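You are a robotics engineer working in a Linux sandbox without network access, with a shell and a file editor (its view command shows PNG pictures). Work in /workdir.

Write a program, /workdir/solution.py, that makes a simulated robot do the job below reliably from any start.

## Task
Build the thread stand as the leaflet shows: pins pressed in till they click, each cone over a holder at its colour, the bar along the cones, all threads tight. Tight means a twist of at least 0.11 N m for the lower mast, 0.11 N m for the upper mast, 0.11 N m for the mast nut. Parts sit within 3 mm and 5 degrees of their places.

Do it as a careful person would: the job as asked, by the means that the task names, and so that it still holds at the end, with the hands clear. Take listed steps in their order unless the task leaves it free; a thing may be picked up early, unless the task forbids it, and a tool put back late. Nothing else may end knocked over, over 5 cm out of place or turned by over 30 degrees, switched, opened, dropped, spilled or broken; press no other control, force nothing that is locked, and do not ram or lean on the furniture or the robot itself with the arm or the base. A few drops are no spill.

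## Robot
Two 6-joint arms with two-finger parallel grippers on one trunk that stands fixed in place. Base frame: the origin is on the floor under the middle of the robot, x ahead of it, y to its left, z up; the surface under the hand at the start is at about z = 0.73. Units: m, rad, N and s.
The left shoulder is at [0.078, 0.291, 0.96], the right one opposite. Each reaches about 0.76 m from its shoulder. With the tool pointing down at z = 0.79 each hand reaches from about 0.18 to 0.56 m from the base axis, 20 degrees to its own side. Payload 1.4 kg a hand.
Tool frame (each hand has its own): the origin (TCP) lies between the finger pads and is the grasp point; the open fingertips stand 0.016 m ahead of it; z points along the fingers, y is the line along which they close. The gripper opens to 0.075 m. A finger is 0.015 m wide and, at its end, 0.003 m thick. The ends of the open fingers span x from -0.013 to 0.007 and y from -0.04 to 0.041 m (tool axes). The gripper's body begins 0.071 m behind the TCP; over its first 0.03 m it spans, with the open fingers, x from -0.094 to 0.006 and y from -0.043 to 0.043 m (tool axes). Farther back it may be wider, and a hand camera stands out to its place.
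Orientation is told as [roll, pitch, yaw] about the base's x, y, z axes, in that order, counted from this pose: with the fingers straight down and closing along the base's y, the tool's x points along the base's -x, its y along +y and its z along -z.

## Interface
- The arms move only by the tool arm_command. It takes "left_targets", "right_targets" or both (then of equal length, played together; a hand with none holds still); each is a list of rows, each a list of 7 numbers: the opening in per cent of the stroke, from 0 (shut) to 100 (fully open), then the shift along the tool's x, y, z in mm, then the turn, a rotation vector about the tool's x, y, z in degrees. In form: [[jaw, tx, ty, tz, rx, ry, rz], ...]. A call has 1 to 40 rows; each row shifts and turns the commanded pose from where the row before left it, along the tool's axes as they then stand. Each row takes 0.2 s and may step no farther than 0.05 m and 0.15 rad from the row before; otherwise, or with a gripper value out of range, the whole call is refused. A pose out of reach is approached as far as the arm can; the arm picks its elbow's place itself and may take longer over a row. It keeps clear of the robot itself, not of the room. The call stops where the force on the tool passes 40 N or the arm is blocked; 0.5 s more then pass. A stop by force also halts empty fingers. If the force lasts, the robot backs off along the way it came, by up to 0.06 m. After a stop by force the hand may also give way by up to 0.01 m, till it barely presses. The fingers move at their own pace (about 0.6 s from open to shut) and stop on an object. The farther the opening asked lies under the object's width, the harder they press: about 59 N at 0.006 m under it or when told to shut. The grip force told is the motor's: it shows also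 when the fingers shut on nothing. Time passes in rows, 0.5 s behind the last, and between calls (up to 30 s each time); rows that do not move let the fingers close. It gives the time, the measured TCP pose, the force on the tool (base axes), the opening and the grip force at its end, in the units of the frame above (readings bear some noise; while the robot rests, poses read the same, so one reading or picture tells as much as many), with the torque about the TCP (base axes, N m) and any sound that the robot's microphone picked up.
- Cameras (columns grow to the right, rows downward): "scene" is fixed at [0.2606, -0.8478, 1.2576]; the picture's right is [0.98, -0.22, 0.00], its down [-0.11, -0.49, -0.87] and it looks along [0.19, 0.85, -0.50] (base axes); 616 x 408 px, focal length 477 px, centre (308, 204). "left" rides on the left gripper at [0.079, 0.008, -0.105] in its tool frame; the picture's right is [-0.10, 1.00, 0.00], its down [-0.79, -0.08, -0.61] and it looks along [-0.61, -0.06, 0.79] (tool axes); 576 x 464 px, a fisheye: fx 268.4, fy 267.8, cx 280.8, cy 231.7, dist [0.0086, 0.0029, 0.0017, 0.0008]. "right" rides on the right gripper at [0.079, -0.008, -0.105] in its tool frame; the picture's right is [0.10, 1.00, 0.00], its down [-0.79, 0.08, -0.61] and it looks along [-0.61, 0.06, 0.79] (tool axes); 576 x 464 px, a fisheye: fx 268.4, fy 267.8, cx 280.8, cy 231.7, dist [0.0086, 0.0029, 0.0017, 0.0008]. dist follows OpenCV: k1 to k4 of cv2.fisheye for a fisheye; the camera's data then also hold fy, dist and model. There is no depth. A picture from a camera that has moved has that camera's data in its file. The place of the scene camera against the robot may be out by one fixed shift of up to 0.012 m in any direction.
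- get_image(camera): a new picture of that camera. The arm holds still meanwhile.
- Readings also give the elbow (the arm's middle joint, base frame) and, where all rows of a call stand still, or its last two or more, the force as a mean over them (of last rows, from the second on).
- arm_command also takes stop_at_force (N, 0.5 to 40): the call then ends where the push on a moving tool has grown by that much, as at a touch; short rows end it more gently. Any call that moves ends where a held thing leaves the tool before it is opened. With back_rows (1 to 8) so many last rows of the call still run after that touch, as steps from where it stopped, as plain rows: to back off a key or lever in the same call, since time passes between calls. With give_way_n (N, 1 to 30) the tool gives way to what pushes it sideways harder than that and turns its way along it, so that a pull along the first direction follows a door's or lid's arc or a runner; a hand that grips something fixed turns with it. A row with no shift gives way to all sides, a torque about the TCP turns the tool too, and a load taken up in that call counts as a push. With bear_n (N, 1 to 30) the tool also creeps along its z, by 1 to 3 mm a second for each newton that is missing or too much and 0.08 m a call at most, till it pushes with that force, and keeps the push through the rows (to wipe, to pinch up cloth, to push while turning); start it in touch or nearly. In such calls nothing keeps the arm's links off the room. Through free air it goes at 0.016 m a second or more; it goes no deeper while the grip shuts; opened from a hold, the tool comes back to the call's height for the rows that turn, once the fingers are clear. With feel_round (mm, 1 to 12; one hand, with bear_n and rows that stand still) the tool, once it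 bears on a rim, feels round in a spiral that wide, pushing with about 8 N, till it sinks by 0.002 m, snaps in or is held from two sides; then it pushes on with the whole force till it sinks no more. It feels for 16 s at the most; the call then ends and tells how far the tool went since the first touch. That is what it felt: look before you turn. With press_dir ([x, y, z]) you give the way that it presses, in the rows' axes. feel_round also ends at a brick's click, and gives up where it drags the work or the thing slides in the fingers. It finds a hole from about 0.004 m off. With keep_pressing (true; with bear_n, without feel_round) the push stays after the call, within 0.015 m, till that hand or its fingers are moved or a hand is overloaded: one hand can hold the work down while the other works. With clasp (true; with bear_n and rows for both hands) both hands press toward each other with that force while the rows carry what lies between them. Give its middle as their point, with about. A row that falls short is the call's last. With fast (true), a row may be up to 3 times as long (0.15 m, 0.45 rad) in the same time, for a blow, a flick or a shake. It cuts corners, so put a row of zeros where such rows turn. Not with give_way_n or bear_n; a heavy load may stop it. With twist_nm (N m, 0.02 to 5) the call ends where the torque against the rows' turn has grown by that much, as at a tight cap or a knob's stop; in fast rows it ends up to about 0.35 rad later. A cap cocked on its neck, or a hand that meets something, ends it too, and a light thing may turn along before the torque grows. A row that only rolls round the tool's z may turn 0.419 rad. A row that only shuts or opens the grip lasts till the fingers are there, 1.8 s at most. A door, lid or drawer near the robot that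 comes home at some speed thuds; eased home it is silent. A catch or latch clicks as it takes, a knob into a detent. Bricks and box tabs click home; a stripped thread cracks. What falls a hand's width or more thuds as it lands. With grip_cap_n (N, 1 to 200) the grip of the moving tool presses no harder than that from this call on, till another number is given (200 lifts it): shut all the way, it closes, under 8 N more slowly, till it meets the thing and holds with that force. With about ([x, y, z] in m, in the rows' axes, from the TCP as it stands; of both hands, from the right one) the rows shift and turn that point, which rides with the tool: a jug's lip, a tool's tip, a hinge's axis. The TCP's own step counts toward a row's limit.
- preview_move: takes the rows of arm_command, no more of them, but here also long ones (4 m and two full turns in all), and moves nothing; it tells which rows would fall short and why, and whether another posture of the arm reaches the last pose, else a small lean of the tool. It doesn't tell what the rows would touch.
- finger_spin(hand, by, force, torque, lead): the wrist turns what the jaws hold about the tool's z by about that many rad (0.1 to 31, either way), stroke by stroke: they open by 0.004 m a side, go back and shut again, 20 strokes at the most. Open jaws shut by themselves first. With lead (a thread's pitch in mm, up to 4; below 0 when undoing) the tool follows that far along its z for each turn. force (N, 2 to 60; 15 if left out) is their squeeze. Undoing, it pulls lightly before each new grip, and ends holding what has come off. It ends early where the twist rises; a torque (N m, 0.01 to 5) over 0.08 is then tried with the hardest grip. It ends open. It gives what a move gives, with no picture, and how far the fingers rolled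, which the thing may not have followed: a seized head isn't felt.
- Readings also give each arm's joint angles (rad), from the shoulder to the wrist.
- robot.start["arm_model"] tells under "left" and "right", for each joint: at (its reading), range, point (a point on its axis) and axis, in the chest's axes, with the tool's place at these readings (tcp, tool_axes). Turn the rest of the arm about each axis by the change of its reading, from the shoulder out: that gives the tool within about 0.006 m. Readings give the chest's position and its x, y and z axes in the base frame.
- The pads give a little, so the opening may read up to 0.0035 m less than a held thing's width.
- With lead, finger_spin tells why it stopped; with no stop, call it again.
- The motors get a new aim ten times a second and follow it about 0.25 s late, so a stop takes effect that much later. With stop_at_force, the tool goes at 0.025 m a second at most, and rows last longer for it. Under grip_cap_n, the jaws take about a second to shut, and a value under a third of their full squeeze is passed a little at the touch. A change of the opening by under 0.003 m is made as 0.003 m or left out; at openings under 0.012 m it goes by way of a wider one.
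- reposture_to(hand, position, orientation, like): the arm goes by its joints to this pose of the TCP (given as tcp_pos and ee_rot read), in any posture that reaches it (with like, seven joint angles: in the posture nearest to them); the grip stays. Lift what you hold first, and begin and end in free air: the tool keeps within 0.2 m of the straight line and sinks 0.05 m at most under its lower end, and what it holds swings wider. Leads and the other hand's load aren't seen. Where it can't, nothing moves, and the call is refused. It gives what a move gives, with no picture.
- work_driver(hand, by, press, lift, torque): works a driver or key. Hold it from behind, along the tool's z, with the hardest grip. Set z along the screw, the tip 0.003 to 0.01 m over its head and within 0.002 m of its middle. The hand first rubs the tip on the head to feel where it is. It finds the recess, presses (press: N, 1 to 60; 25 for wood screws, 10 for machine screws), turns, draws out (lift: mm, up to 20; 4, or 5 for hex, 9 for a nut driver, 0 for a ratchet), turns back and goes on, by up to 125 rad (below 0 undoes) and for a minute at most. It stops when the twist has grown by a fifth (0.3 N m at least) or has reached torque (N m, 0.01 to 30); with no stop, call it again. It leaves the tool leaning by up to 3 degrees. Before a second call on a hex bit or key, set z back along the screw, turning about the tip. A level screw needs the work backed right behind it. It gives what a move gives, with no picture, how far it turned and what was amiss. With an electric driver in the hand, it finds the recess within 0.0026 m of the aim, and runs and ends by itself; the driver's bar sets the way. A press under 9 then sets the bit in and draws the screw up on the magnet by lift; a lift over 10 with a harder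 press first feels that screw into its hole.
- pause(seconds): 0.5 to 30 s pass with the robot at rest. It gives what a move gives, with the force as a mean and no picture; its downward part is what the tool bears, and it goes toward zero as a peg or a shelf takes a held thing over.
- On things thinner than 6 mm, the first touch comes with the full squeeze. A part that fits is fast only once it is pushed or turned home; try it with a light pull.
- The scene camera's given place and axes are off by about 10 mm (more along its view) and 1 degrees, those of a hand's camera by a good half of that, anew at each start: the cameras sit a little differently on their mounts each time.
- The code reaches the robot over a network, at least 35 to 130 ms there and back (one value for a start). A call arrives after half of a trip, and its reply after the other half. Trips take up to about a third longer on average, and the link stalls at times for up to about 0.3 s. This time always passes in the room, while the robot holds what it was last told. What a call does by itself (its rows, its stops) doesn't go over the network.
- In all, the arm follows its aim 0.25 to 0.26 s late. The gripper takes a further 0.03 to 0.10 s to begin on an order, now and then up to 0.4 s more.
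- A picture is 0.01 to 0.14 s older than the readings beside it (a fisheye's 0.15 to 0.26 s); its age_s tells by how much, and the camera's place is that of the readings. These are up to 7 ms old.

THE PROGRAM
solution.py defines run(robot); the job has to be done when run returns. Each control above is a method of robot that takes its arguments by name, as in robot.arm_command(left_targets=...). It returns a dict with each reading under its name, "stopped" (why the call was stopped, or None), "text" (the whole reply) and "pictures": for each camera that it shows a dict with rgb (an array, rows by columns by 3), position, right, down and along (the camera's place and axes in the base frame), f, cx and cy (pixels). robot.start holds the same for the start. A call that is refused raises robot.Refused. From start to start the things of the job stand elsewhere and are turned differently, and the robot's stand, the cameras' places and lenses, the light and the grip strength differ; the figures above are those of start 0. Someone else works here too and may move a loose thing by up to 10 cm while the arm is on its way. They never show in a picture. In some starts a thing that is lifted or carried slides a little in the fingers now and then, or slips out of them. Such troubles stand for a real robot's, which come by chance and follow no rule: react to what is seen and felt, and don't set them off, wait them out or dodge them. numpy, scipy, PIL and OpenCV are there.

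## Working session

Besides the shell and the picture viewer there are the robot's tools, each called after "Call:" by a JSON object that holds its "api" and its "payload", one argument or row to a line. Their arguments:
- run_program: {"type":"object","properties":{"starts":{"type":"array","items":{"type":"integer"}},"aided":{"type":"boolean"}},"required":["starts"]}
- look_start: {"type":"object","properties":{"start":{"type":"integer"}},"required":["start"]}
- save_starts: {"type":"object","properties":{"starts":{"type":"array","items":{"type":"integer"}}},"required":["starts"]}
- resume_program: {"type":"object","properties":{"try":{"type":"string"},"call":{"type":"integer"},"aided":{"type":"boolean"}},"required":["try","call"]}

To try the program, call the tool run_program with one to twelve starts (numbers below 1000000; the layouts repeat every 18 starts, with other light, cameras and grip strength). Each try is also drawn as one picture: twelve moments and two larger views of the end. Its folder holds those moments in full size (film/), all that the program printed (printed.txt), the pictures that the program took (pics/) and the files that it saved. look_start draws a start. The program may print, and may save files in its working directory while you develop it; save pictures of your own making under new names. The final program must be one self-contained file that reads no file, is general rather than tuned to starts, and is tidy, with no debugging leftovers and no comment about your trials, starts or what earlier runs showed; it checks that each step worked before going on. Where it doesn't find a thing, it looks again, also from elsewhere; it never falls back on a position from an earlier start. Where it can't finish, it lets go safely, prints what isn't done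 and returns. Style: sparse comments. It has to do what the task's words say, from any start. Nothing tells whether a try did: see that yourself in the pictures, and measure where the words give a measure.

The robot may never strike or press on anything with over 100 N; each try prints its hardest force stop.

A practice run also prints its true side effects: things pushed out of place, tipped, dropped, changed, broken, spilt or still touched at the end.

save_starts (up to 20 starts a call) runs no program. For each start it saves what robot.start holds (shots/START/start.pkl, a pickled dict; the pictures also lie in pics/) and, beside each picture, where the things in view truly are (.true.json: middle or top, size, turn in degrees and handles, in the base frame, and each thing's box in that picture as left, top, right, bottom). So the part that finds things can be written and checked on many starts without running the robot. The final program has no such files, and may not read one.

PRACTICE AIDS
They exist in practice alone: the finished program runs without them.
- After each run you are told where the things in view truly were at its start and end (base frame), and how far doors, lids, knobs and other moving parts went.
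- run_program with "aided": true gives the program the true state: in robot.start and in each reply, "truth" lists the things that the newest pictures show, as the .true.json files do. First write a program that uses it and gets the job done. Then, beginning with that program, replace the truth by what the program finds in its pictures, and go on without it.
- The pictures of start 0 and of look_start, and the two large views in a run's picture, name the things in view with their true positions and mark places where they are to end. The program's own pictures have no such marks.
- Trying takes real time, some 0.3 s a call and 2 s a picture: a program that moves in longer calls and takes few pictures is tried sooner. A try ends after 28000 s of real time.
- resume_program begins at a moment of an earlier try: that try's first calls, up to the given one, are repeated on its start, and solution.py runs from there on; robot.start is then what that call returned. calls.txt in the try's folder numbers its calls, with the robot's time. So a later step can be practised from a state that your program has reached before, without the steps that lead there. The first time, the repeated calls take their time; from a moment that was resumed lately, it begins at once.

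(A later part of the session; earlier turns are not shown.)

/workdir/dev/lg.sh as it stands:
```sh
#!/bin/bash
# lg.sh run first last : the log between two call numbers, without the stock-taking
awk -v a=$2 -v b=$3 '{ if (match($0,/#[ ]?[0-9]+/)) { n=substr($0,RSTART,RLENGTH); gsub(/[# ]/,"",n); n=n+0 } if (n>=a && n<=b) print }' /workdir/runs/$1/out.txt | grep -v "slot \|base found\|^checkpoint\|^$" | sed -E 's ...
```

```bash
cd /workdir && dev/lg.sh 044_start154 215 420 | grep -v "guess\|close" | head -70
```

```text
 #216 misfits [2.66 1.01 1.88 0.79 1.37 0.7 3.43 2.36 1.32 0.93 2.47 2.71 0.7 2.83 1.1 0.63 1.55 1.22 0.44 1.09 1.26 2.24 0.93 2.36 1.38 0.69 0.43 0.38 0.64]
 #234 missing []
MARK s0 spool pin t=0 checkpoint s0 call 234 real 241 cpu 57
 #234 plan 1.69 ('right', 'spool pin', 0.62, 0.7954522104712609)
 #236 sight spool pin [ 0.19 3.01 -0.35 0.06 0. 0.03] score 0.54 n 58 share 0.83 ([0.48, 0.115], 0.736, -2.0, 0)
 #246 gripped 6.40 59.70 [-0.93 3.19 -0.04 0.43 -0.72 -0.11]
 #249 held -7.3 -7.0 spool pin [ 0.33 0.05 -0.11 -0. -0.14 -0. ] score 0.93 n 34 share 0.52 ([0.466, -0.265], 0.777, -40.0, 1)
 #249 sight cone stand base [ 0.72 -3.23 0.37 -0.08 0.01 0.09] score 0.92 n 240 share 0.76 ([0.451, -0.124], 0.73, -88.0, 0)
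 #257 peck 0 [0. 0.] [ 0.06 -0.37] -3.08 3.00
 #258 press 9 [-0.46 -0.54 11.78] [-1.5 0.2 6.5]
 #259 press 12 [-1.26 -0.51 8.43] [ 2.2 -0.4 10.1]
 #260 press 14 [-2.54 -0.93 3.11] [ 0.8 0.2 11.6]
 #263 left [ 0.22 -0.18 -0.02 -0. 0.03 -0.02] spool pin [ 0.4 -2.88 0.19 -0.14 -0. 0.03] score 0.73 n 60 share 0.86 ([0.463, -0.269], 0.737, -40.0, 1)
MARK s1 spool pin t=0 checkpoint s1 call 263 real 266 cpu 58
 #263 plan 1.63 ('left', 'spool pin', 0.74, -0.11446558221998052)
 #266 sight spool pin [ 1.98 0.64 -0.19 0.02 -0.03 0.02] score 0.53 n 60 share 0.86 ([0.484, 0.248], 0.736, -4.0, 0)
 #270 gripped 6.40 60.10 [-0.39 -0.17 -0.19 -0.44 0.09 -0.48]
DROP spool pin row 6 of 24 hand [0.54 0.08 0.84]
Trouble: the spool pin slipped out of the fingers.
 at offer:2803 < bring:2402 < mount:2483 < persist:2592 # 274
 truth [('spool pin', [0.544, 0.085, 0.734], 90)]
 #292 missing ['spool pin']
 #308 missing ['spool pin']
 #313 rescue spool pin 1.32 ('left', -1.2110667432990985, ([14.79, 0. , 12. ]), (0.0278), ([ 0., 1., -0.]))
 #315 sight spool pin [ 0.11 -4.33 -1.57 3.21 -0.09 -0.08] score 0.71 n 66 share 1.00 ([0.544, 0.085], 0.729, 13.0, 90)
 #319 gripped 6.60 60.10 [ 1.89 -1.04 1.27 0.06 -0.28 0.26]
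 #320 passes 0.53 [(0.35, ([0.44, 0.1 , 0.93]))]
 #323 passed spool pin [ 0.23 1.6 0.82 -0.3 0.32 -0.05] score 0.73 n 56 share 0.80 ([0.418, 0.086], 0.903, 107.0, 98)
 #328 gripped 6.60 60.10 [-0.55 -0.63 -0.73 0.05 0.9 0.87]
 #333 held 1.9 -27.3 spool pin [-0.07 0.27 0.13 0.03 0.02 -0. ] score 0.67 n 32 share 0.46 ([0.458, -0.19], 0.781, 54.0, 180)
 #336 side spool pin [-3.44 -0.29 5.49 -0. 1.93 -0.09] score 0.54 n 28 share 0.39 ([0.458, -0.19], 0.781, 54.0, 180)
 #336 again spool pin [-1.83 0.18 5.7 0.02 1.81 -0. ] score 0.89 n 27 share 0.39 ([0.458, -0.19], 0.781, 54.0, 180)
 #336 sight cone stand base [-0.26 -1.81 -0.07 -0.17 0.17 0.1 ] score 0.89 n 356 share 0.98 ([0.451, -0.124], 0.73, -88.0, 0)
 #341 peck 0 [0. 0.] [-1.28 -0.4 ] -3.19 0.50
 #342 press 9 [-6.28 -2.37 11.8 ] [1.7 0.8 9.3]
 #343 press 12 [-6.66 -2.75 11.31] [ 0.4 0.5 12.6]
 #344 press 14 [-6.76 -2.13 11.1 ] [ 1.9 1.2 15.3]
 #345 press 16 [-7.14 -2.19 10.71] [-1.4 -0.2 16.2]
 #346 press 18 [-7.35 -2.21 10.32] [ 0.1 -0.2 19. ]
 #347 press 21 [-8.07 -2.54 9.93] [ 1.3 0.2 21.9]
 #348 press 24 [-10.13 -3.45 8.38] [-2. -0.8 24.1]
Trouble: a pin doesn't click in.
 at press_in:2415 < mount:2492 < persist:2592 # 348
 truth [('spool pin', [0.452, -0.191, 0.789], 180)]
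 #359 missing ['brown cone', 'black thread cone']
 #362 held -0.4 -29.1 spool pin [-0.03 0.04 -0.03 -0. -0.01 -0. ] score 0.69 n 32 share 0.46 ([0.459, -0.191], 0.782, 53.0, 180)
 #365 side spool pin [-3.67 -0.41 5.9 -0.01 1.98 -0.11] score 0.58 n 28 share 0.39 ([0.458, -0.191], 0.782, 53.0, 180)
 #365 again spool pin [-1.96 -0.05 5.61 -0.02 1.86 -0. ] score 0.87 n 27 share 0.39 ([0.458, -0.191], 0.782, 53.0, 180)
 #365 sight cone stand base [ 0.58 -2.32 -0.17 -0.16 0.12 -0.02] score 0.89 n 358 share 0.99 ([0.451, -0.124], 0.73, -88.0, 0)
 #372 peck 0 [0. 0.] [-0.86 1.25] -3.28 1.70
 #373 press 9 [-4.85 -0.62 12.09] [2.8 1.3 8.4]
 #374 press 12 [-5.12 -0.92 11.3 ] [ 4.3 0.1 12.3]
 #375 press 14 [-5.46 -0.9 10.91] [ 0.1 -0.2 15.7]
 #376 press 16 [-5.86 -1.01 10.51] [-1. -0.6 16.9]
 #377 press 18 [-6.21 -0.73 10.22] [ 0.1 -1. 18.7]
 #378 press 21 [-6.65 -1.38 9.94] [-0.6 -0.5 21.5]
 #379 press 24 [-9.15 -2.1 8.08] [-1.6 -0.5 24.1]
Trouble: a pin doesn't click in.
 at press_in:2415 < mount:2492 < persist:2592 # 379
 truth [('spool pin', [0.453, -0.19, 0.789], 180)]
 #390 missing ['brown cone', 'black thread cone']
 #393 held -2.5 -20.5 spool pin [-0. 0. 0.03 -0.01 -0.01 -0. ] score 0.69 n 32 share 0.46 ([0.46, -0.191], 0.782, 53.0, 180)
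 #396 side spool pin [-0.27 0.13 4.86 0.03 -0.13 -0.02] score 0.48 n 27 share 0.38 ([0.46, -0.191], 0.781, 53.0, 180)
 #396 again spool pin [-0.34 -0.02 4.99 -0.01 -0.06 0. ] score 0.82 n 28 share 0.40 ([0.46, -0.191], 0.781, 53.0, 180)
 #396 sight cone stand base [ 0.32 -2.13 -0.31 -0.09 0.08 0.01] score 0.88 n 357 share 0.98 ([0.451, -0.124], 0.73, -88.0, 0)
 #402 peck 0 [0. 0.] [-5.2 -0.08] -6.19 2.70
 #403 press 9 [-5.84 -1.72 12.21] [ 4. 1.2 10.2]
 #404 press 12 [-6.36 -1.74 11.32] [ 1.4 -0.3 11.8]
 #405 press 14 [-6.51 -1.78 11.02] [ 2.5 0.9 15.8]
 #406 press 16 [-6.82 -2.13 10.73] [-2. 0.1 16.2]
```

```bash
cd /workdir; wc -l src/*
```

```text
   170 src/10_geometry.py
   274 src/20_shapes.py
   227 src/30_vision.py
   181 src/35_finding.py
   306 src/40_arm.py
    95 src/50_plan.py
   368 src/60_job.py
   327 src/70_handle.py
   203 src/72_fallen.py
   140 src/75_haul.py
   362 src/80_build.py
  2653 total
```

```bash
cd /workdir; cat src/40_arm.py
```

```text
# ---------------------------------------------------------------- the arms

STROKE = 0.075
STRAIGHT = 0.3
REACH = np.array([0.5, 0.45, 0.4, 0.22, 0.18, 0.1])
STIFFNESS = np.array([80, 80, 80, 10, 10, 10])
# The robot rounds the steps of a row; given in these units, they add up to a known aim.
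GRAIN = np.repeat([0.0001, 0.01 * DEG], 3)
FRICTION = np.array([4, 10.5, 7.5, 7, 7.5, 6.5]) / 1000
APEX = np.array([(0.0036, -0.0404, 0.016), (0.0036, 0.0404, 0.016)])


class Calibration:
    """Where a hand and its camera truly are, given the joint readings."""
    # joint offsets, sag under gravity, play of the first two joints, arm's foot, flange, camera
    SIGMA = np.r_[[0.015] * 3, [0.035] * 3, 0.0005, 0.001, 0.002, 0.0005, 0.002, [0.003] * 3, [0.015] * 3,
                  [0.0006] * 3, [0.004] * 3, [0.005] * 3, [0.009] * 3]
    MEAN = np.r_[[0] * 6, 0.0005, 0.001, 0.001, 0.002, 0.005, [0] * 18]

    def __init__(self, kin, lens, mount):
        self.kin, self.lens, self.nominal, self.tips = kin, lens, mount, None
        self.set(self.MEAN)

    def set(self, x):
        self.x = x
        self.foot = shift(*self.kin.foot) @ twist(x[11:17]) @ shift(*-self.kin.foot)
        self.flange, self.mount = twist(x[17:23]), self.nominal @ twist(x[23:29])

    def terms(self, q, way):
        """How the first eleven parameters turn each joint."""
        T, P, A = self.kin.chain(q)
        weights = [(1.5, (P[1] + P[2]) / 2), (1.0, (P[2] + P[3]) / 2), (1.55, (P[4] + T[:3, 3]) * 0.5)]
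        load = [sum(9.81 * m * (A[j, 1] * (c - P[j])[0] - A[j, 0] * (c - P[j])[1]) for m, c in weights[j - 1:])
                for j in (1, 2, 3)]
        M = np.eye(6, 11)
        M[[1, 2, 3], [6, 7, 8]] = load
        M[0, 9], M[1, 10] = -way, math.tanh(load[0] / 0.3)
        return M

    def tool(self, q, way=0.0):
        return self.foot @ self.kin.fk(q + self.terms(q, way) @ self.x[:11]) @ self.flange

    def camera(self, q, way):
        """The camera's pose, and how it moves with the parameters (a twist in the base frame)."""
        M = self.terms(q, way)
        T, P, A = self.kin.chain(q + M @ self.x[:11])
        T = self.foot @ T @ self.flange
        J = np.hstack([np.vstack([np.cross(P, A).T, A.T]) @ M, adjoint(shift(*self.kin.foot)),
                       adjoint(T), adjoint(T @ self.mount)])
        return T @ self.mount, J


def calibrate(arms, sightings):
    """Fits the arms' errors to their fingertips and to sightings of the base; those of a group saw it in one place."""
    groups = sorted({s.group for s in sightings})
    places = {s.group: s.view.T @ s.seen for s in sightings}
    places = {g: flat(*T[:2, 3], yaw_of(T)) for g, T in places.items()}
    n = len(Calibration.SIGMA)
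    for _ in range(8):
        size = n * len(arms) + 3 * len(groups)
        H, b = np.eye(size), np.zeros(size)
        for k, arm in enumerate(arms):
            cal, own = arm.cal, np.arange(n) + n * k
            H[own, own] = cal.SIGMA ** -2
            b[own] = (cal.MEAN - cal.x) / cal.SIGMA ** 2
            if cal.tips is not None:
                pixels = [cal.lens.pixels(tf(inv(cal.mount @ twist(d)), APEX)).ravel()
                          for d in np.vstack([np.zeros(6), 1e-5 * np.eye(6)])]
                J = (np.array(pixels[1:]) - pixels[0]).T / 1e-5
                H[np.ix_(own[23:], own[23:])] += J.T @ J / 0.5 ** 2
                b[own[23:]] += J.T @ (cal.tips.ravel() - pixels[0]) / 0.5 ** 2
        for s in sightings:
            arm, B = s.view.arm, places[s.group]
            camera, J = arm.cal.camera(s.view.q, s.view.way)
            r = untwist(inv(s.seen) @ inv(camera) @ B)
            J = np.hstack([adjoint(inv(B)) @ J, -np.eye(6)[:, [0, 1, 5]]])
            own = np.r_[np.arange(n) + n * arms.index(arm), np.arange(3) + n * len(arms) + 3 * groups.index(s.group)]
            s.misfit = r @ s.weight @ r
            W = s.weight / (1 + s.misfit / 20)
            H[np.ix_(own, own)] += J.T @ W @ J
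            b[own] += J.T @ W @ r
        step = np.linalg.solve(H, b)
        for k, arm in enumerate(arms):
            arm.cal.set(arm.cal.x + step[n * k:n * k + n])
        for g, move in zip(groups, step[n * len(arms):].reshape(-1, 3)):
            places[g] = places[g] @ flat(*move, z=0)
    return places


class Sighting:
    """Where the base lay in one picture."""

    def __init__(self, view, fit, group):
        self.view, self.seen, self.group, self.misfit = view, inv(view.T) @ fit.T, group, 0.0
        cov = 2 * np.linalg.inv(fit.info + np.eye(6)) + camera_doubt(view, fit.T, 0.0006, 0.002)
        self.weight = np.linalg.inv(cov)


class Arm:
    def __init__(self, robot, name):
        start = robot.start
        self.robot, self.name = robot, name
        self.kin = Kinematics(start["arm_model"][name], np.array(start["chest position"]))
        self.q, self.way = self.kin.q0, 0.0
        self.read(start)
        lens = View(start["pictures"][name])
        self.cal = Calibration(self.kin, lens, inv(self.reading) @ lens.T)
        self.command, self.adrift, self.jaw = self.reading, True, STROKE
        self.bias, self.friction = np.zeros(6), FRICTION
        self.held, self.grip = None, None

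    def read(self, reply):
        def get(key):
            return np.array(reply[f"{self.name}_{key}"])
        self.reading = pose(Rot.from_euler("xyz", get("ee_rot")).as_matrix() @ DOWN, get("tcp_pos"))
        q, coarse = self.kin.ik(self.reading), get("joint angles")[[0, 1, 3, 4, 5, 6]]
        if q is None or np.abs(q - coarse).max() > 0.01:
            q = coarse
        self.way = float(np.clip(self.way + (q[0] - self.q[0]) / 0.002, -1, 1))
        self.q, self.force, self.moment = q, get("contact_force"), get("moment")
        self.width, self.squeeze = float(get("grip_width")), float(get("grip_force"))
        self.text, self.stopped = reply["text"], reply["stopped"]

    @property
    def T(self):
        return self.cal.tool(self.q, self.way)

    def bearing(self, p):
        return math.atan2(p[1] - self.kin.foot[1], p[0] - self.kin.foot[0])

    def span(self, p):
        return norm((p - self.kin.foot)[:2])

    def balls(self, Q, width=None, load=True):
        """Spheres that fill the arm, the hand and what it holds, for some postures."""
        Q = np.atleast_2d(Q)
        T, P, _ = self.kin.chain(Q + self.cal.terms(Q[len(Q) // 2], 0) @ self.cal.x[:11])
        hand = hand_balls(max(self.width, self.jaw) if width is None else width, self.cal.mount)
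        if self.held and load:
            hand = np.vstack([hand, np.c_[tf(self.grip, self.held.shape.balls[:, :3]), self.held.shape.balls[:, 3]]])
        links = [(P[:, j] + s * (P[:, j + 1] - P[:, j]))[:, None] for j, parts in ((1, 4), (2, 6), (3, 2))
                 for s in np.arange(1, parts + 1) / parts]
        X = np.concatenate([*links, hand[:, :3] @ T[:, :3, :3].transpose(0, 2, 1) + T[:, None, :3, 3]], 1)
        return tf(self.cal.foot, X), np.r_[[0.045] * len(links), hand[:, 3]]

    def solve(self, T, margin=0.03):
        """The joint readings at which the hand truly has the pose T."""
        aim = T
        for _ in range(3):
            q = self.kin.ik(aim)
            if q is None:
                if aim is not T:
                    return None
                aim = self.reading @ inv(self.T) @ T
                continue
            aim = T @ inv(self.cal.tool(q, self.way)) @ self.kin.fk(q)
        return self.kin.ik(aim, margin)

    def play(self, poses, jaws=None, **options):
        """Commands these poses, a row each. Tells whether all rows ran."""
        jaws = [self.jaw] * len(poses) if jaws is None else jaws
        for first in range(0, len(poses), 40):
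            aim, rows = self.command, []
            for T, jaw in zip(poses[first:first + 40], jaws[first:]):
                step = np.round(untwist(inv(aim) @ T) / GRAIN) * GRAIN
                aim = aim @ twist(step)
                rows.append([float(np.clip(jaw / STROKE * 100, 0, 100)), *map(float, step[:3] * 1000),
                             *map(float, step[3:] / DEG)])
            try:
                self.read(self.robot.arm_command(**{self.name + "_targets": rows}, **options))
            except self.robot.Refused as refusal:
                raise Trouble(f"a move of the {self.name} arm was refused: {refusal}") from refusal
            self.command, self.jaw = aim, jaw
            ran, lost = not self.stopped and "out of reach" not in self.text, "left the tool" in self.text
            if not ran:
                self.command, self.adrift = self.reading, True
                if "now the measured one" not in self.text and not lost:
                    self.realign()
            if lost:
                self.read(self.robot.pause(seconds=0.5))
            if self.held and not self.jaw and self.width < 0.0035:
                part, self.held = self.held, None
                raise Slip(part)
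            if not ran:
                return False
        return True

    def realign(self):
        """Makes the robot's aim known again: rows count from it, and a stop leaves it only near the reading."""
        T = self.reading
        angles = Rot.from_matrix(T[:3, :3] @ DOWN).as_euler("xyz")
        try:
            self.read(self.robot.reposture_to(hand=self.name, position=T[:3, 3].tolist(), orientation=angles.tolist(),
                                              like=np.insert(self.q, 2, 0).tolist()))
            self.command, self.adrift = T, False
        except self.robot.Refused:
            rows = [[self.jaw / STROKE * 100, 0, 0, -0.5, 0, 0, 0]] * 4
            self.read(self.robot.arm_command(**{self.name + "_targets": rows}, stop_at_force=0.5))
            self.command = self.reading
            dev_note(self, "reposture refused")  #dev

    def steps(self, waypoints, pace):
        """Postures from the present one through the waypoints, a row apart, easing out at the end."""
        path = [self.q]
        for q in waypoints:
            T = self.kin.fk(np.linspace(path[-1], q, 9))
            moves = np.array([untwist(inv(a) @ b) for a, b in zip(T, T[1:])])
            size = 8 * max(norm(moves[:, :3], axis=1).max() / pace, norm(moves[:, 3:], axis=1).max() / min(0.135, 5 * pace))
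            path += list(np.linspace(path[-1], q, int(size) + 2)[1:]) + [q] * int(size > 3 and q is not waypoints[-1])
        last = path.pop()
        if np.abs(last - path[-1]) @ REACH > 0.006:
            path += [path[-1] + share * (last - path[-1]) for share in (0.55, 0.85)]
        return np.array(path + [last])

    def lead(self, path, slack=0.002):
        """The commands for a path: each joint that has to move is led by what friction holds it back."""
        commands, way = [], np.zeros(6)
        far = np.abs(path[-1] - path[0]) + np.ptp(path, axis=0) > 2 * slack
        for k in range(1, len(path)):
            ahead = path[min(k + 1, len(path) - 1)] - path[k - 1]
            way = np.where(far & (np.abs(ahead) > 1e-4), np.sign(ahead), way)
            commands.append(path[k] + self.bias + way * self.friction)
        return np.array(commands), way

    def learn(self, command, way, moved):
        """Notes how far the joints have stayed behind their commands."""
        way = np.where((way == 0) & (np.abs(moved) > 0.003), np.sign(moved), way)
        lag = command - self.q - self.bias
        news = np.where(way == 0, (lag - np.clip(lag, -self.friction, self.friction)) / 2,
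                        np.where(np.abs(moved) > 0.002, lag - way * self.friction, 0.003 * way))
        self.bias = np.clip(self.bias + 0.45 * news, -0.04, 0.04)
        self.friction = np.clip(self.friction + 0.15 * news * way, 0.3 * FRICTION, 2 * FRICTION)

    def rows_to(self, commands):
        poses = [self.command]
        low = np.maximum(self.kin.limit[:, 0] + 0.005, [-9, -9, STRAIGHT, -9, -9, -9])
        for T in self.kin.fk(np.clip(commands, low, self.kin.limit[:, 1] - 0.005)):
            step = untwist(inv(poses[-1]) @ T)
            n = int(max(norm(step[:3]) / 0.049, norm(step[3:]) / 0.148)) + 1
            poses += [poses[-1] @ twist(step * k / n) for k in range(1, n)] + [T]
        return poses[1:]

    def follow(self, waypoints, pace=0.035, learn=True, push=None, **options):
        """Moves through some postures. push is a point of the tool and a force that it exerts meanwhile."""
        path = self.steps(waypoints, pace)
        commands, way = self.lead(path)
        if push:
            commands += [self.strain(q, *push) for q in path[1:]]
        poses = self.rows_to(commands)
        ran = self.play(poses + poses[-1:], **options)
        dev_lag(self, path, commands, way, ran, learn and not push)  #dev
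        if ran and learn and not push:
            self.learn(commands[-1], way, self.q - path[0])
        return ran

    def postures(self, poses):
        path = [self.solve(T, 0.01) for T in poses]
        if any(q is None for q in path):
            raise Trouble(f"a move is out of the {self.name} arm's reach")
        return path

    def slide(self, T, pace=0.012, **options):
        """Moves the hand in a straight line."""
        start = self.T
        step = untwist(inv(start) @ T)
        n = int(max(norm(step[:3]) / 0.02, norm(step[3:]) / 0.1)) + 1
        return self.follow(self.postures([start @ twist(step * k / n) for k in range(1, n + 1)]), pace, **options)

    def settle(self, T, tolerance=0.001, point=(0, 0, 0), tries=6, upright=0.4):
        """Nudges the joints till a point of the tool is where the pose T puts it; height counts less."""
        goal, scale = tf(T, point), np.array([1, 1, upright, 0.06, 0.06, 0.04])
        for attempt in range(tries + 1):
            now = self.T
            error = np.r_[goal - tf(now, point), untwist(T @ inv(now))[3:]] * scale
            if norm(error) < tolerance or attempt == tries:
                break
            _, P, A = self.kin.chain(self.q)
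            J = np.vstack([np.cross(A, tf(now, point) - P).T, A.T]) * scale[:, None]
            best = (np.inf, None)
            for mask in range(1, 64):
                use = np.array([mask >> j & 1 for j in range(6)], bool)
                dq = np.zeros(6)
                dq[use] = np.linalg.lstsq(J[:, use], error, rcond=None)[0]
                cost = norm(error - J @ dq) ** 2 + norm(J[:, use] * 0.0025) ** 2
                if cost < best[0] and np.abs(dq[use]).min() > 0.002 and np.abs(dq).max() < 0.15:
                    best = (cost, dq)
            if best[1] is None or not self.follow([self.q + best[1]]):
                break
        return norm(error)

    def strain(self, q, point, force):
        """How far the commands have to lie beyond q for a point of the tool to exert this force."""
        T, P, A = self.kin.chain(q)
        return np.cross(A, tf(T, point) - P) @ force / STIFFNESS

    def bear(self, T, point, force, rows=3):
        """Exerts a force at the pose T without the soft joints giving way sideways."""
        q = self.postures([T])[0]
        goal = q + self.bias + self.strain(q, point, force)
        start = self.kin.ik(self.command)
        return self.play(self.rows_to([*np.linspace(goal if start is None else start, goal, rows + 1)[1:], goal]))

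    def set_jaw(self, width):
        """Takes the push off the joints, then opens or shuts the fingers."""
        poses = self.rows_to([self.q + self.bias] * 2)
        self.play(poses + poses[-1:] * 2, [self.jaw] * len(poses) + [width] * 2)
```

```bash
cd /workdir; cat src/70_handle.py
```

```text
# ---------------------------------------------------------------- picking and placing

Plan = namedtuple("Plan", "merit arm thing grip T gape", defaults=[None] * 5)
NO_PLAN = Plan(-np.inf)
TILTS = (0.35, 0.5, 0.62, 0.74, 0.86, 0.98)
LOW_TILTS = (0.17, 0, -0.15, -0.3, -0.45)


def nominal_grip(shape, tilt, height=None):
    hold = HOLDS[shape]
    return inv(tool_pose((-hold.back, 0, height or hold.height), 0, tilt))


def tilt_of(grip):
    return math.atan2(grip[2, 0], -grip[2, 2])


def hand_pose(grip, p, heading):
    """The hand's pose that stands a part at p."""
    return flat(p[0], p[1], heading, p[2]) @ inv(grip)


def setting(thing, grip):
    """How a part is let go to stand: one that had fallen may lean so far that it still comes down on its foot."""
    shape = thing.shape
    if shape is EDGEWISE:
        return pose(rotv([0.9, 0, 0]), (0, 0.008, 0.009))
    if not thing.fallen or shape in (BAR, *FAST):
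        return np.eye(4)
    limit, tilt = 0.6 * math.atan2(shape.outline[0, 0], shape.middle[2]), tilt_of(grip)
    return stance(shape, np.clip(tilt - np.clip(tilt, -0.2, 0.75), -limit, limit))


def clear_height(shape):
    """How far the hand has to rise for its fingers to be over a part."""
    return shape.height - HOLDS[shape].height + 0.032


def hover(shape, seat):
    """How far over its seat a part is brought; a long one may have slid down in the fingers on the way."""
    return seat.entry - seat.z + (0.015 if shape in (BAR, NUT, HOLDER) else 0.027)


def seated(base, seat):
    return base @ shift(seat.x, AXIS_Y, seat.z)


class Handler(Worker):
    def loose(self, name):
        return [t for t in self.things if t.name == name and t.seat is None]

    def stud(self, T=None):
        return tf(self.base.T if T is None else T, (0, AXIS_Y, BOSS))

    def handy(self):
        return self.stud() - (0.15, 0, 0)

    def on_mate(self, thing):
        """Whether this is the part that is being fitted, and it sits on its mate."""
        if not self.pending or thing.name != self.pending[0] or lean_of(thing.T) > 0.3:
            return False
        seat, (x, y, z) = self.pending[1], tf(inv(self.base.T), thing.p)
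        return math.hypot(x - seat.x, y - AXIS_Y) < 0.006 + seat.play and seat.z - 0.005 < z < seat.entry - 0.003

    @contextlib.contextmanager
    def supposing(self, things):
        """For planning as if these were the things on the table and both hands were empty."""
        known, held = self.things, (self.left.held, self.right.held)
        self.things, self.left.held, self.right.held = things, None, None
        try:
            yield
        finally:
            self.things, (self.left.held, self.right.held) = known, held

    def headings(self, arm, shape, T):
        if isinstance(shape, Tinted):
            return [yaw_of(T), yaw_of(T) + math.pi]
        return arm.bearing(T[:3, 3]) + np.arange(-90, 91, 15) * DEG

    def reach(self, room, T, rise):
        """The merit of the hand's pose T and of the way down to it."""
        arm = room.arm
        ends = [arm.solve(raised(T, dz), 0.07) for dz in (rise, 0.008, 0)]
        if any(q is None for q in ends):
            return -np.inf
        gaps = room.clearance([*np.linspace(ends[0], ends[1], int(rise / 0.02) + 2), ends[2]])
        if min(gaps[:-1].min() - 0.004, gaps[-1]) <= (-0.005 if arm.held else 0):
            return -np.inf
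        return 1 - max(1 - gaps[:-1].min() / 0.014, 0) - max(0.9 - ends[0][2], 0)

    def approach(self, room, grip, p, headings, rise):
        """The merit of the best heading for the hand at a part that stands at p and over it, and that heading."""
        best, bearing = (-np.inf, None), room.arm.bearing(p)
        for heading in sorted(headings, key=lambda h: abs(wrap(h - bearing))):
            cost = 0.15 * abs(wrap(heading - bearing))
            if 1 - cost < best[0]:
                break
            merit = self.reach(room, hand_pose(grip, p, heading), rise) - cost
            if merit > best[0]:
                best = (merit, heading)
        return best

    def swing(self, room, grip, p):
        """The headings, clockwise, through which the hand can turn a part that stands at p."""
        arm, ends = room.arm, []
        for way in (1, -1):
            turn = -0.1
            while turn < 1.15:
                q = arm.solve(hand_pose(grip, p, arm.bearing(p) + way * (turn + 0.1)), 0.1)
                if q is None or room.clearance(q)[0] < 0.008:
                    break
                turn += 0.1
            ends.append(arm.bearing(p) + way * turn)
        return ends

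    def room_at(self, arm, thing, p, **hand):
        """The room for a hand with a part at p, without the part and what it is fitted onto."""
        mates = [t for t in self.things if t.seat is not None and t.shape is not CONE and norm((t.p - p)[:2]) < 0.01]
        room = self.room(arm, [thing, *mates], **{"alone": True, "width": HOLDS[thing.shape].gape, "load": False, **hand})
        return room.plus([Thing(t.name, BAR, raised(t.T, -0.01)) for t in mates if t.shape is BAR and t is not thing])

    def placing(self, arm, thing, grip, goal, rise):
        """The merit of setting a part down at the pose goal, and the heading for it."""
        p, headings = goal[:3, 3], self.headings(arm, thing.shape, goal)
        room = self.room_at(arm, thing, p)
        if p[2] < TABLE + 0.003:
            return self.approach(room, grip @ inv(setting(thing, grip)), p, headings, rise)
        merit, heading = self.approach(room, grip, p, headings, rise)
        if heading is not None and thing.shape in THREADED:
            first, last = self.swing(room, grip, p)
            merit = merit - max(1.8 - (first - last), 0) if first - last > 0.6 else -np.inf
        return merit, heading

    def plan(self, things, goal=None, rise=0.03):
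        """The best way to take one of these parts to the pose goal (with None: just to take it)."""
        best = NO_PLAN
        for arm, tilt in itertools.product(self.arms, TILTS + LOW_TILTS):
            shape, merit = things[0].shape, 1 - 0.5 * tilt if tilt in TILTS else 0.45 + 0.3 * tilt
            grip = nominal_grip(shape, tilt)
            near = [t for t in things if arm.span(t.p) < 0.74]
            if arm.held or not near or merit + 1 < best.merit:
                continue
            if goal is not None:
                merit += self.placing(arm, things[0], grip, goal, rise)[0] - 1
            for thing in near:
                if merit + 1 > best.merit:
                    value, heading = self.approach(self.room_at(arm, thing, thing.p), grip, thing.p,
                                                   self.headings(arm, shape, thing.T), clear_height(shape))
                    if merit + value > best.merit:
                        best = Plan(merit + value, arm, thing, grip, flat(*thing.p[:2], heading, thing.p[2]), HOLDS[shape].gape)
        return best

    def sight(self, thing, view):
        """Where a resting thing is, as the hand that took this view sees it."""
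        fit = self.refit(thing, view)
        if fit.score < 0.5:
            wide = self.refit(thing, view, 0.009, 0.05)
            fit = wide if wide.score > fit.score + 0.1 else fit
        dev_fit(self, "sight", thing, view, fit)  #dev
        if fit.score < 0.3:
            raise Trouble(f"the {thing.name} isn't where it was")
        return fit.T

    def close_on(self, arm, thing, grip, short):
        """Brings the open fingers round a part, stopping first a little short of it, and shuts them."""
        T, gape = thing.T @ inv(grip), arm.jaw
        arm.slide(T @ short)
        if arm.settle(T, 0.0013, tries=8, upright=0.8) > 0.005:
            raise Trouble(f"the {arm.name} hand doesn't get to the {thing.name}")
        arm.set_jaw(0)
        dev_note(self, "gripped", arm.width * 1000, arm.squeeze, untwist(inv(T) @ arm.T) * MM)  #dev
        if not -0.0065 < arm.width - HOLDS[thing.shape].across < (0.012 if thing.fallen or thing.shape in (CONE, HOLDER) else 0.003):
            arm.set_jaw(gape)
            raise Trouble(f"the fingers missed the {thing.name}")
        found = inv(arm.T) @ thing.T
        pitch = untwist(found @ inv(grip))[4]
        arm.held, arm.grip = thing, pose(rotv([0, pitch, 0]) @ grip[:3, :3], found[:3, 3] * (1, 0, 1))

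    def grasp(self, plan):
        _, arm, thing, grip, T, gape = plan
        arm.jaw = gape
        self.visit(arm, raised(T @ inv(grip), clear_height(thing.shape)))
        view = self.look(arm)
        self.check_things(view)
        T = self.sight(thing, view) @ inv(thing.T) @ T
        thing.T = T if thing.fallen else flat(*T[:2, 3], yaw_of(T), T[2, 3])
        self.close_on(arm, thing, grip, shift(*0.004 * (grip @ inv(T))[:3, 2]))
        return view

    def pick(self, plan):
        self.grasp(plan)
        self.emptied.add(plan.thing.slot)
        plan.arm.slide(raised(plan.arm.T, 0.035 if plan.thing.shape is PIN else 0.028), learn=False)

    def fit_held(self, arm, view, grip, slide=0.0008, turn=0.012):
        """Fits the held part near a grip; the other hand's view comes with a doubt of its own, which is left out again."""
        A, T = adjoint(inv(grip)), arm.T @ grip
        cov = A @ spread(0.001, 0.0005, 0.001, 0.004, turn, 0.004) @ A.T + spread(0, 0, slide, 0, 0, 0)
        total = cov + camera_doubt(view, T, 0.0015, 0.004) * (view.arm is not arm)
        fit = Fit([view], [arm.held], T, total)
        fit.grip = grip @ twist(cov @ np.linalg.solve(total, untwist(inv(T) @ fit.T)))
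        return fit

    def side_view(self, arm):
        """The other hand's picture of the held part, taken along the line on which the fingers close."""
        other, across = self.other(arm), yaw_of(arm.T @ pose(DOWN)) + math.pi / 2
        q = None if other.held else self.vantage(other, arm.held, lambda way: abs(math.cos(way - across)))
        if q is None:
            return None
        self.go(other, q)
        view = self.look(other)
        self.rest(other, arm.q)
        return view

    def regard_held(self, arm, view, doubtful=False):
        """Measures how the part sits in the fingers; if it may have slid or turned, the other hand looks as well."""
        thing, grip = arm.held, arm.grip
        best = self.fit_held(arm, view, grip)
        slid = max((self.fit_held(arm, view, grip @ shift(0, 0, -way), 0.003) for way in (0.007, 0.014, 0.021, 0.028)),
                   key=lambda fit: fit.merit)
        dev_fit(self, "held %.1f %.1f" % (slid.merit - best.merit, (inv(grip) @ slid.grip)[2, 3] * 1000), thing, view, best)  #dev
        if slid.merit > best.merit + 2 + 0.03 * best.count:
            best, doubtful = slid, True
        side = self.side_view(arm) if doubtful or best.score < 0.35 else None
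        if side:
            pairs = []
            for way, pitch in itertools.product((-0.006, 0, 0.008, 0.016, 0.024), (-0.36, -0.24, -0.12, 0, 0.12, 0.24, 0.36)):
                far = self.fit_held(arm, side, twist([0, 0, 0, 0, pitch, 0]) @ grip @ shift(0, 0, -way), 0.003, 0.05)
                pairs.append((far.merit - abs(way) / 0.012 - abs(pitch) / 0.15, far))
            pairs = [(merit + near.merit, far, near) for merit, far in sorted(pairs, key=lambda pair: -pair[0])[:6]
                     for near in [self.fit_held(arm, view, far.grip, 0.002, 0.008)]]
            _, far, near = max(pairs, key=lambda pair: pair[0])
            dev_fit(self, "side", thing, side, far)  #dev
            dev_fit(self, "again", thing, view, near)  #dev
            if far.score > 0.4 and far.share > 0.4 and near.score > 0.35:
                best = near
        if best.score > 0.25:
            arm.grip = best.grip
            thing.T = arm.T @ arm.grip

    def release(self, arm):
        thing = arm.held
        thing.T = arm.T @ arm.grip
        arm.held = None
        arm.set_jaw(HOLDS[thing.shape].gape)
        self.back_off(arm, clear_height(thing.shape))

    def back_off(self, arm, rise):
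        start, ahead = arm.T, unit(arm.T[:3, 2] * LEVEL)
        for way in (UP, UP - 0.4 * ahead, UP - ahead, -start[:3, 2]):
            path = [arm.solve(shift(*(share * rise * way)) @ start, 0.05) for share in (0.25, 0.5, 0.75, 1)]
            if path[-1] is not None:
                return arm.follow([q for q in path if q is not None], 0.012)
        return arm.follow([arm.q + arm.kin.sign * (0, -2 * rise, 0, 0, 0, 0)], 0.012)

    def put_down(self, arm, goal):
        """Stands the held part on the table."""
        thing = arm.held
        heading = self.placing(arm, thing, arm.grip, goal, 0.03)[1]
        if heading is None:
            raise Trouble(f"the {thing.name} can't be put down there")
        goal = flat(*goal[:2, 3], heading) @ setting(thing, arm.grip)
        self.visit(arm, raised(goal, 0.03) @ inv(arm.grip))
        self.regard_held(arm, self.look(arm))
        arm.slide(raised(goal, 0.003) @ inv(arm.grip))
        arm.slide(raised(goal, -0.002) @ inv(arm.grip), 0.003, push=(tf(arm.grip, thing.shape.middle), -1.5 * UP))
        self.release(arm)
        thing.T = flat(*thing.p[:2], heading)
        thing.shape, thing.fallen, thing.under = KINDS[thing.name].shape, False, []
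        thing.T = rested(self.sight(thing, self.look(arm)), thing.T)
        self.dropped.discard(thing.name)

    def on_table(self, X, margin=0.0):
        """Whether points lie within the ground on which things were found."""
        return np.array([cv2.pointPolygonTest(self.ground, (float(x), float(y)), True) >= margin
                         for x, y in np.reshape(X, (-1, 3))[:, :2]]).reshape(np.shape(X)[:-1])

    def free_spots(self, thing, wish, keep_free=()):
        """Poses on the table with room for a part, the nearest to wish first."""
        solids = Solids([t for t in self.things if t is not thing] + list(keep_free) + CHEST)
        grid = np.mgrid[0.2:0.7:0.025, -0.5:0.5:0.025].reshape(2, -1).T
        grid = np.c_[grid, np.full(len(grid), TABLE)]
        grid = grid[self.on_table(grid) & (solids.distance(grid + 0.008 * UP) > 0.03)]
        balls, given = thing.shape.balls[thing.shape.balls[:, 2] < 0.02], []
        for p in grid[np.argsort(norm((grid - wish)[:, :2], axis=1))]:
            for yaw in np.arange(12) * 15 * DEG if isinstance(thing.shape, Tinted) else [0]:
                T = flat(*p[:2], yaw)
                X, ends = tf(T, balls[:, :3]), tf(T, np.outer((-1, 1), (thing.shape.radius, 0, 0)))
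                if all(norm(ends - other, axis=1).max() >= 0.04 for other in given) \
                        and (solids.distance(X) - balls[:, 3]).min() > 0.025 and self.on_table(X[::5], -0.02).all():
                    given.append(ends)
                    yield T

    def prospect(self, thing, spot, seat=None):
        """The merit of taking a part from the pose spot to its seat, with the stand as it will be by then."""
        part, site = Thing(thing.name, KINDS[thing.name].shape, spot), self.base.T if self.site is None else self.site
        earlier = list(SEATS)[:list(SEATS).index(part.shape)]
        things = [t for t in self.things if t not in (self.base, thing) and t.shape not in earlier]
        things += [Thing("part", shape, seated(site, s), np.eye(4)) for shape in earlier for s in SEATS[shape]]
        with self.supposing(things + [Thing("base", self.base.shape, site)]):
            if seat or part.shape in (BAR, NUT):
                seat = seat or SEATS[part.shape][0]
                return self.plan([part], seated(site, seat), hover(part.shape, seat)).merit
            return self.plan([part]).merit - 0.2

    def set_aside(self, thing, wish, keep_free=(), seat=None):
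        """Moves a part to a free spot near wish from which it can later be taken to its seat."""
        holder = [arm for arm in self.arms if arm.held is thing]
        if not holder and self.plan([thing]).arm is None:
            raise Trouble(f"the {thing.name} is out of reach")
        best = (-np.inf, None, None)
        for judged, spot in enumerate(self.free_spots(thing, wish, keep_free), 1):
            if holder:
                there = Plan(self.placing(holder[0], thing, holder[0].grip, spot, 0.03)[0], holder[0], thing)
            else:
                there = self.plan([thing], spot)
            if there.merit + 0.6 > best[0]:
                best = max(best, (min(self.prospect(thing, spot, seat), there.merit + 0.6), there, spot), key=lambda b: b[0])
            if best[0] > 1.3 - 0.03 * judged or judged > 80:
                break
        merit, there, spot = best
        dev_note(self, "aside", thing.name, merit, judged, spot is not None and (spot[:3, 3], yaw_of(spot), there.arm.name))  #dev
        if spot is None:
            raise Trouble(f"there is no free spot for the {thing.name}")
        if not holder:
            self.pick(there)
        self.put_down(there.arm, spot)
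```

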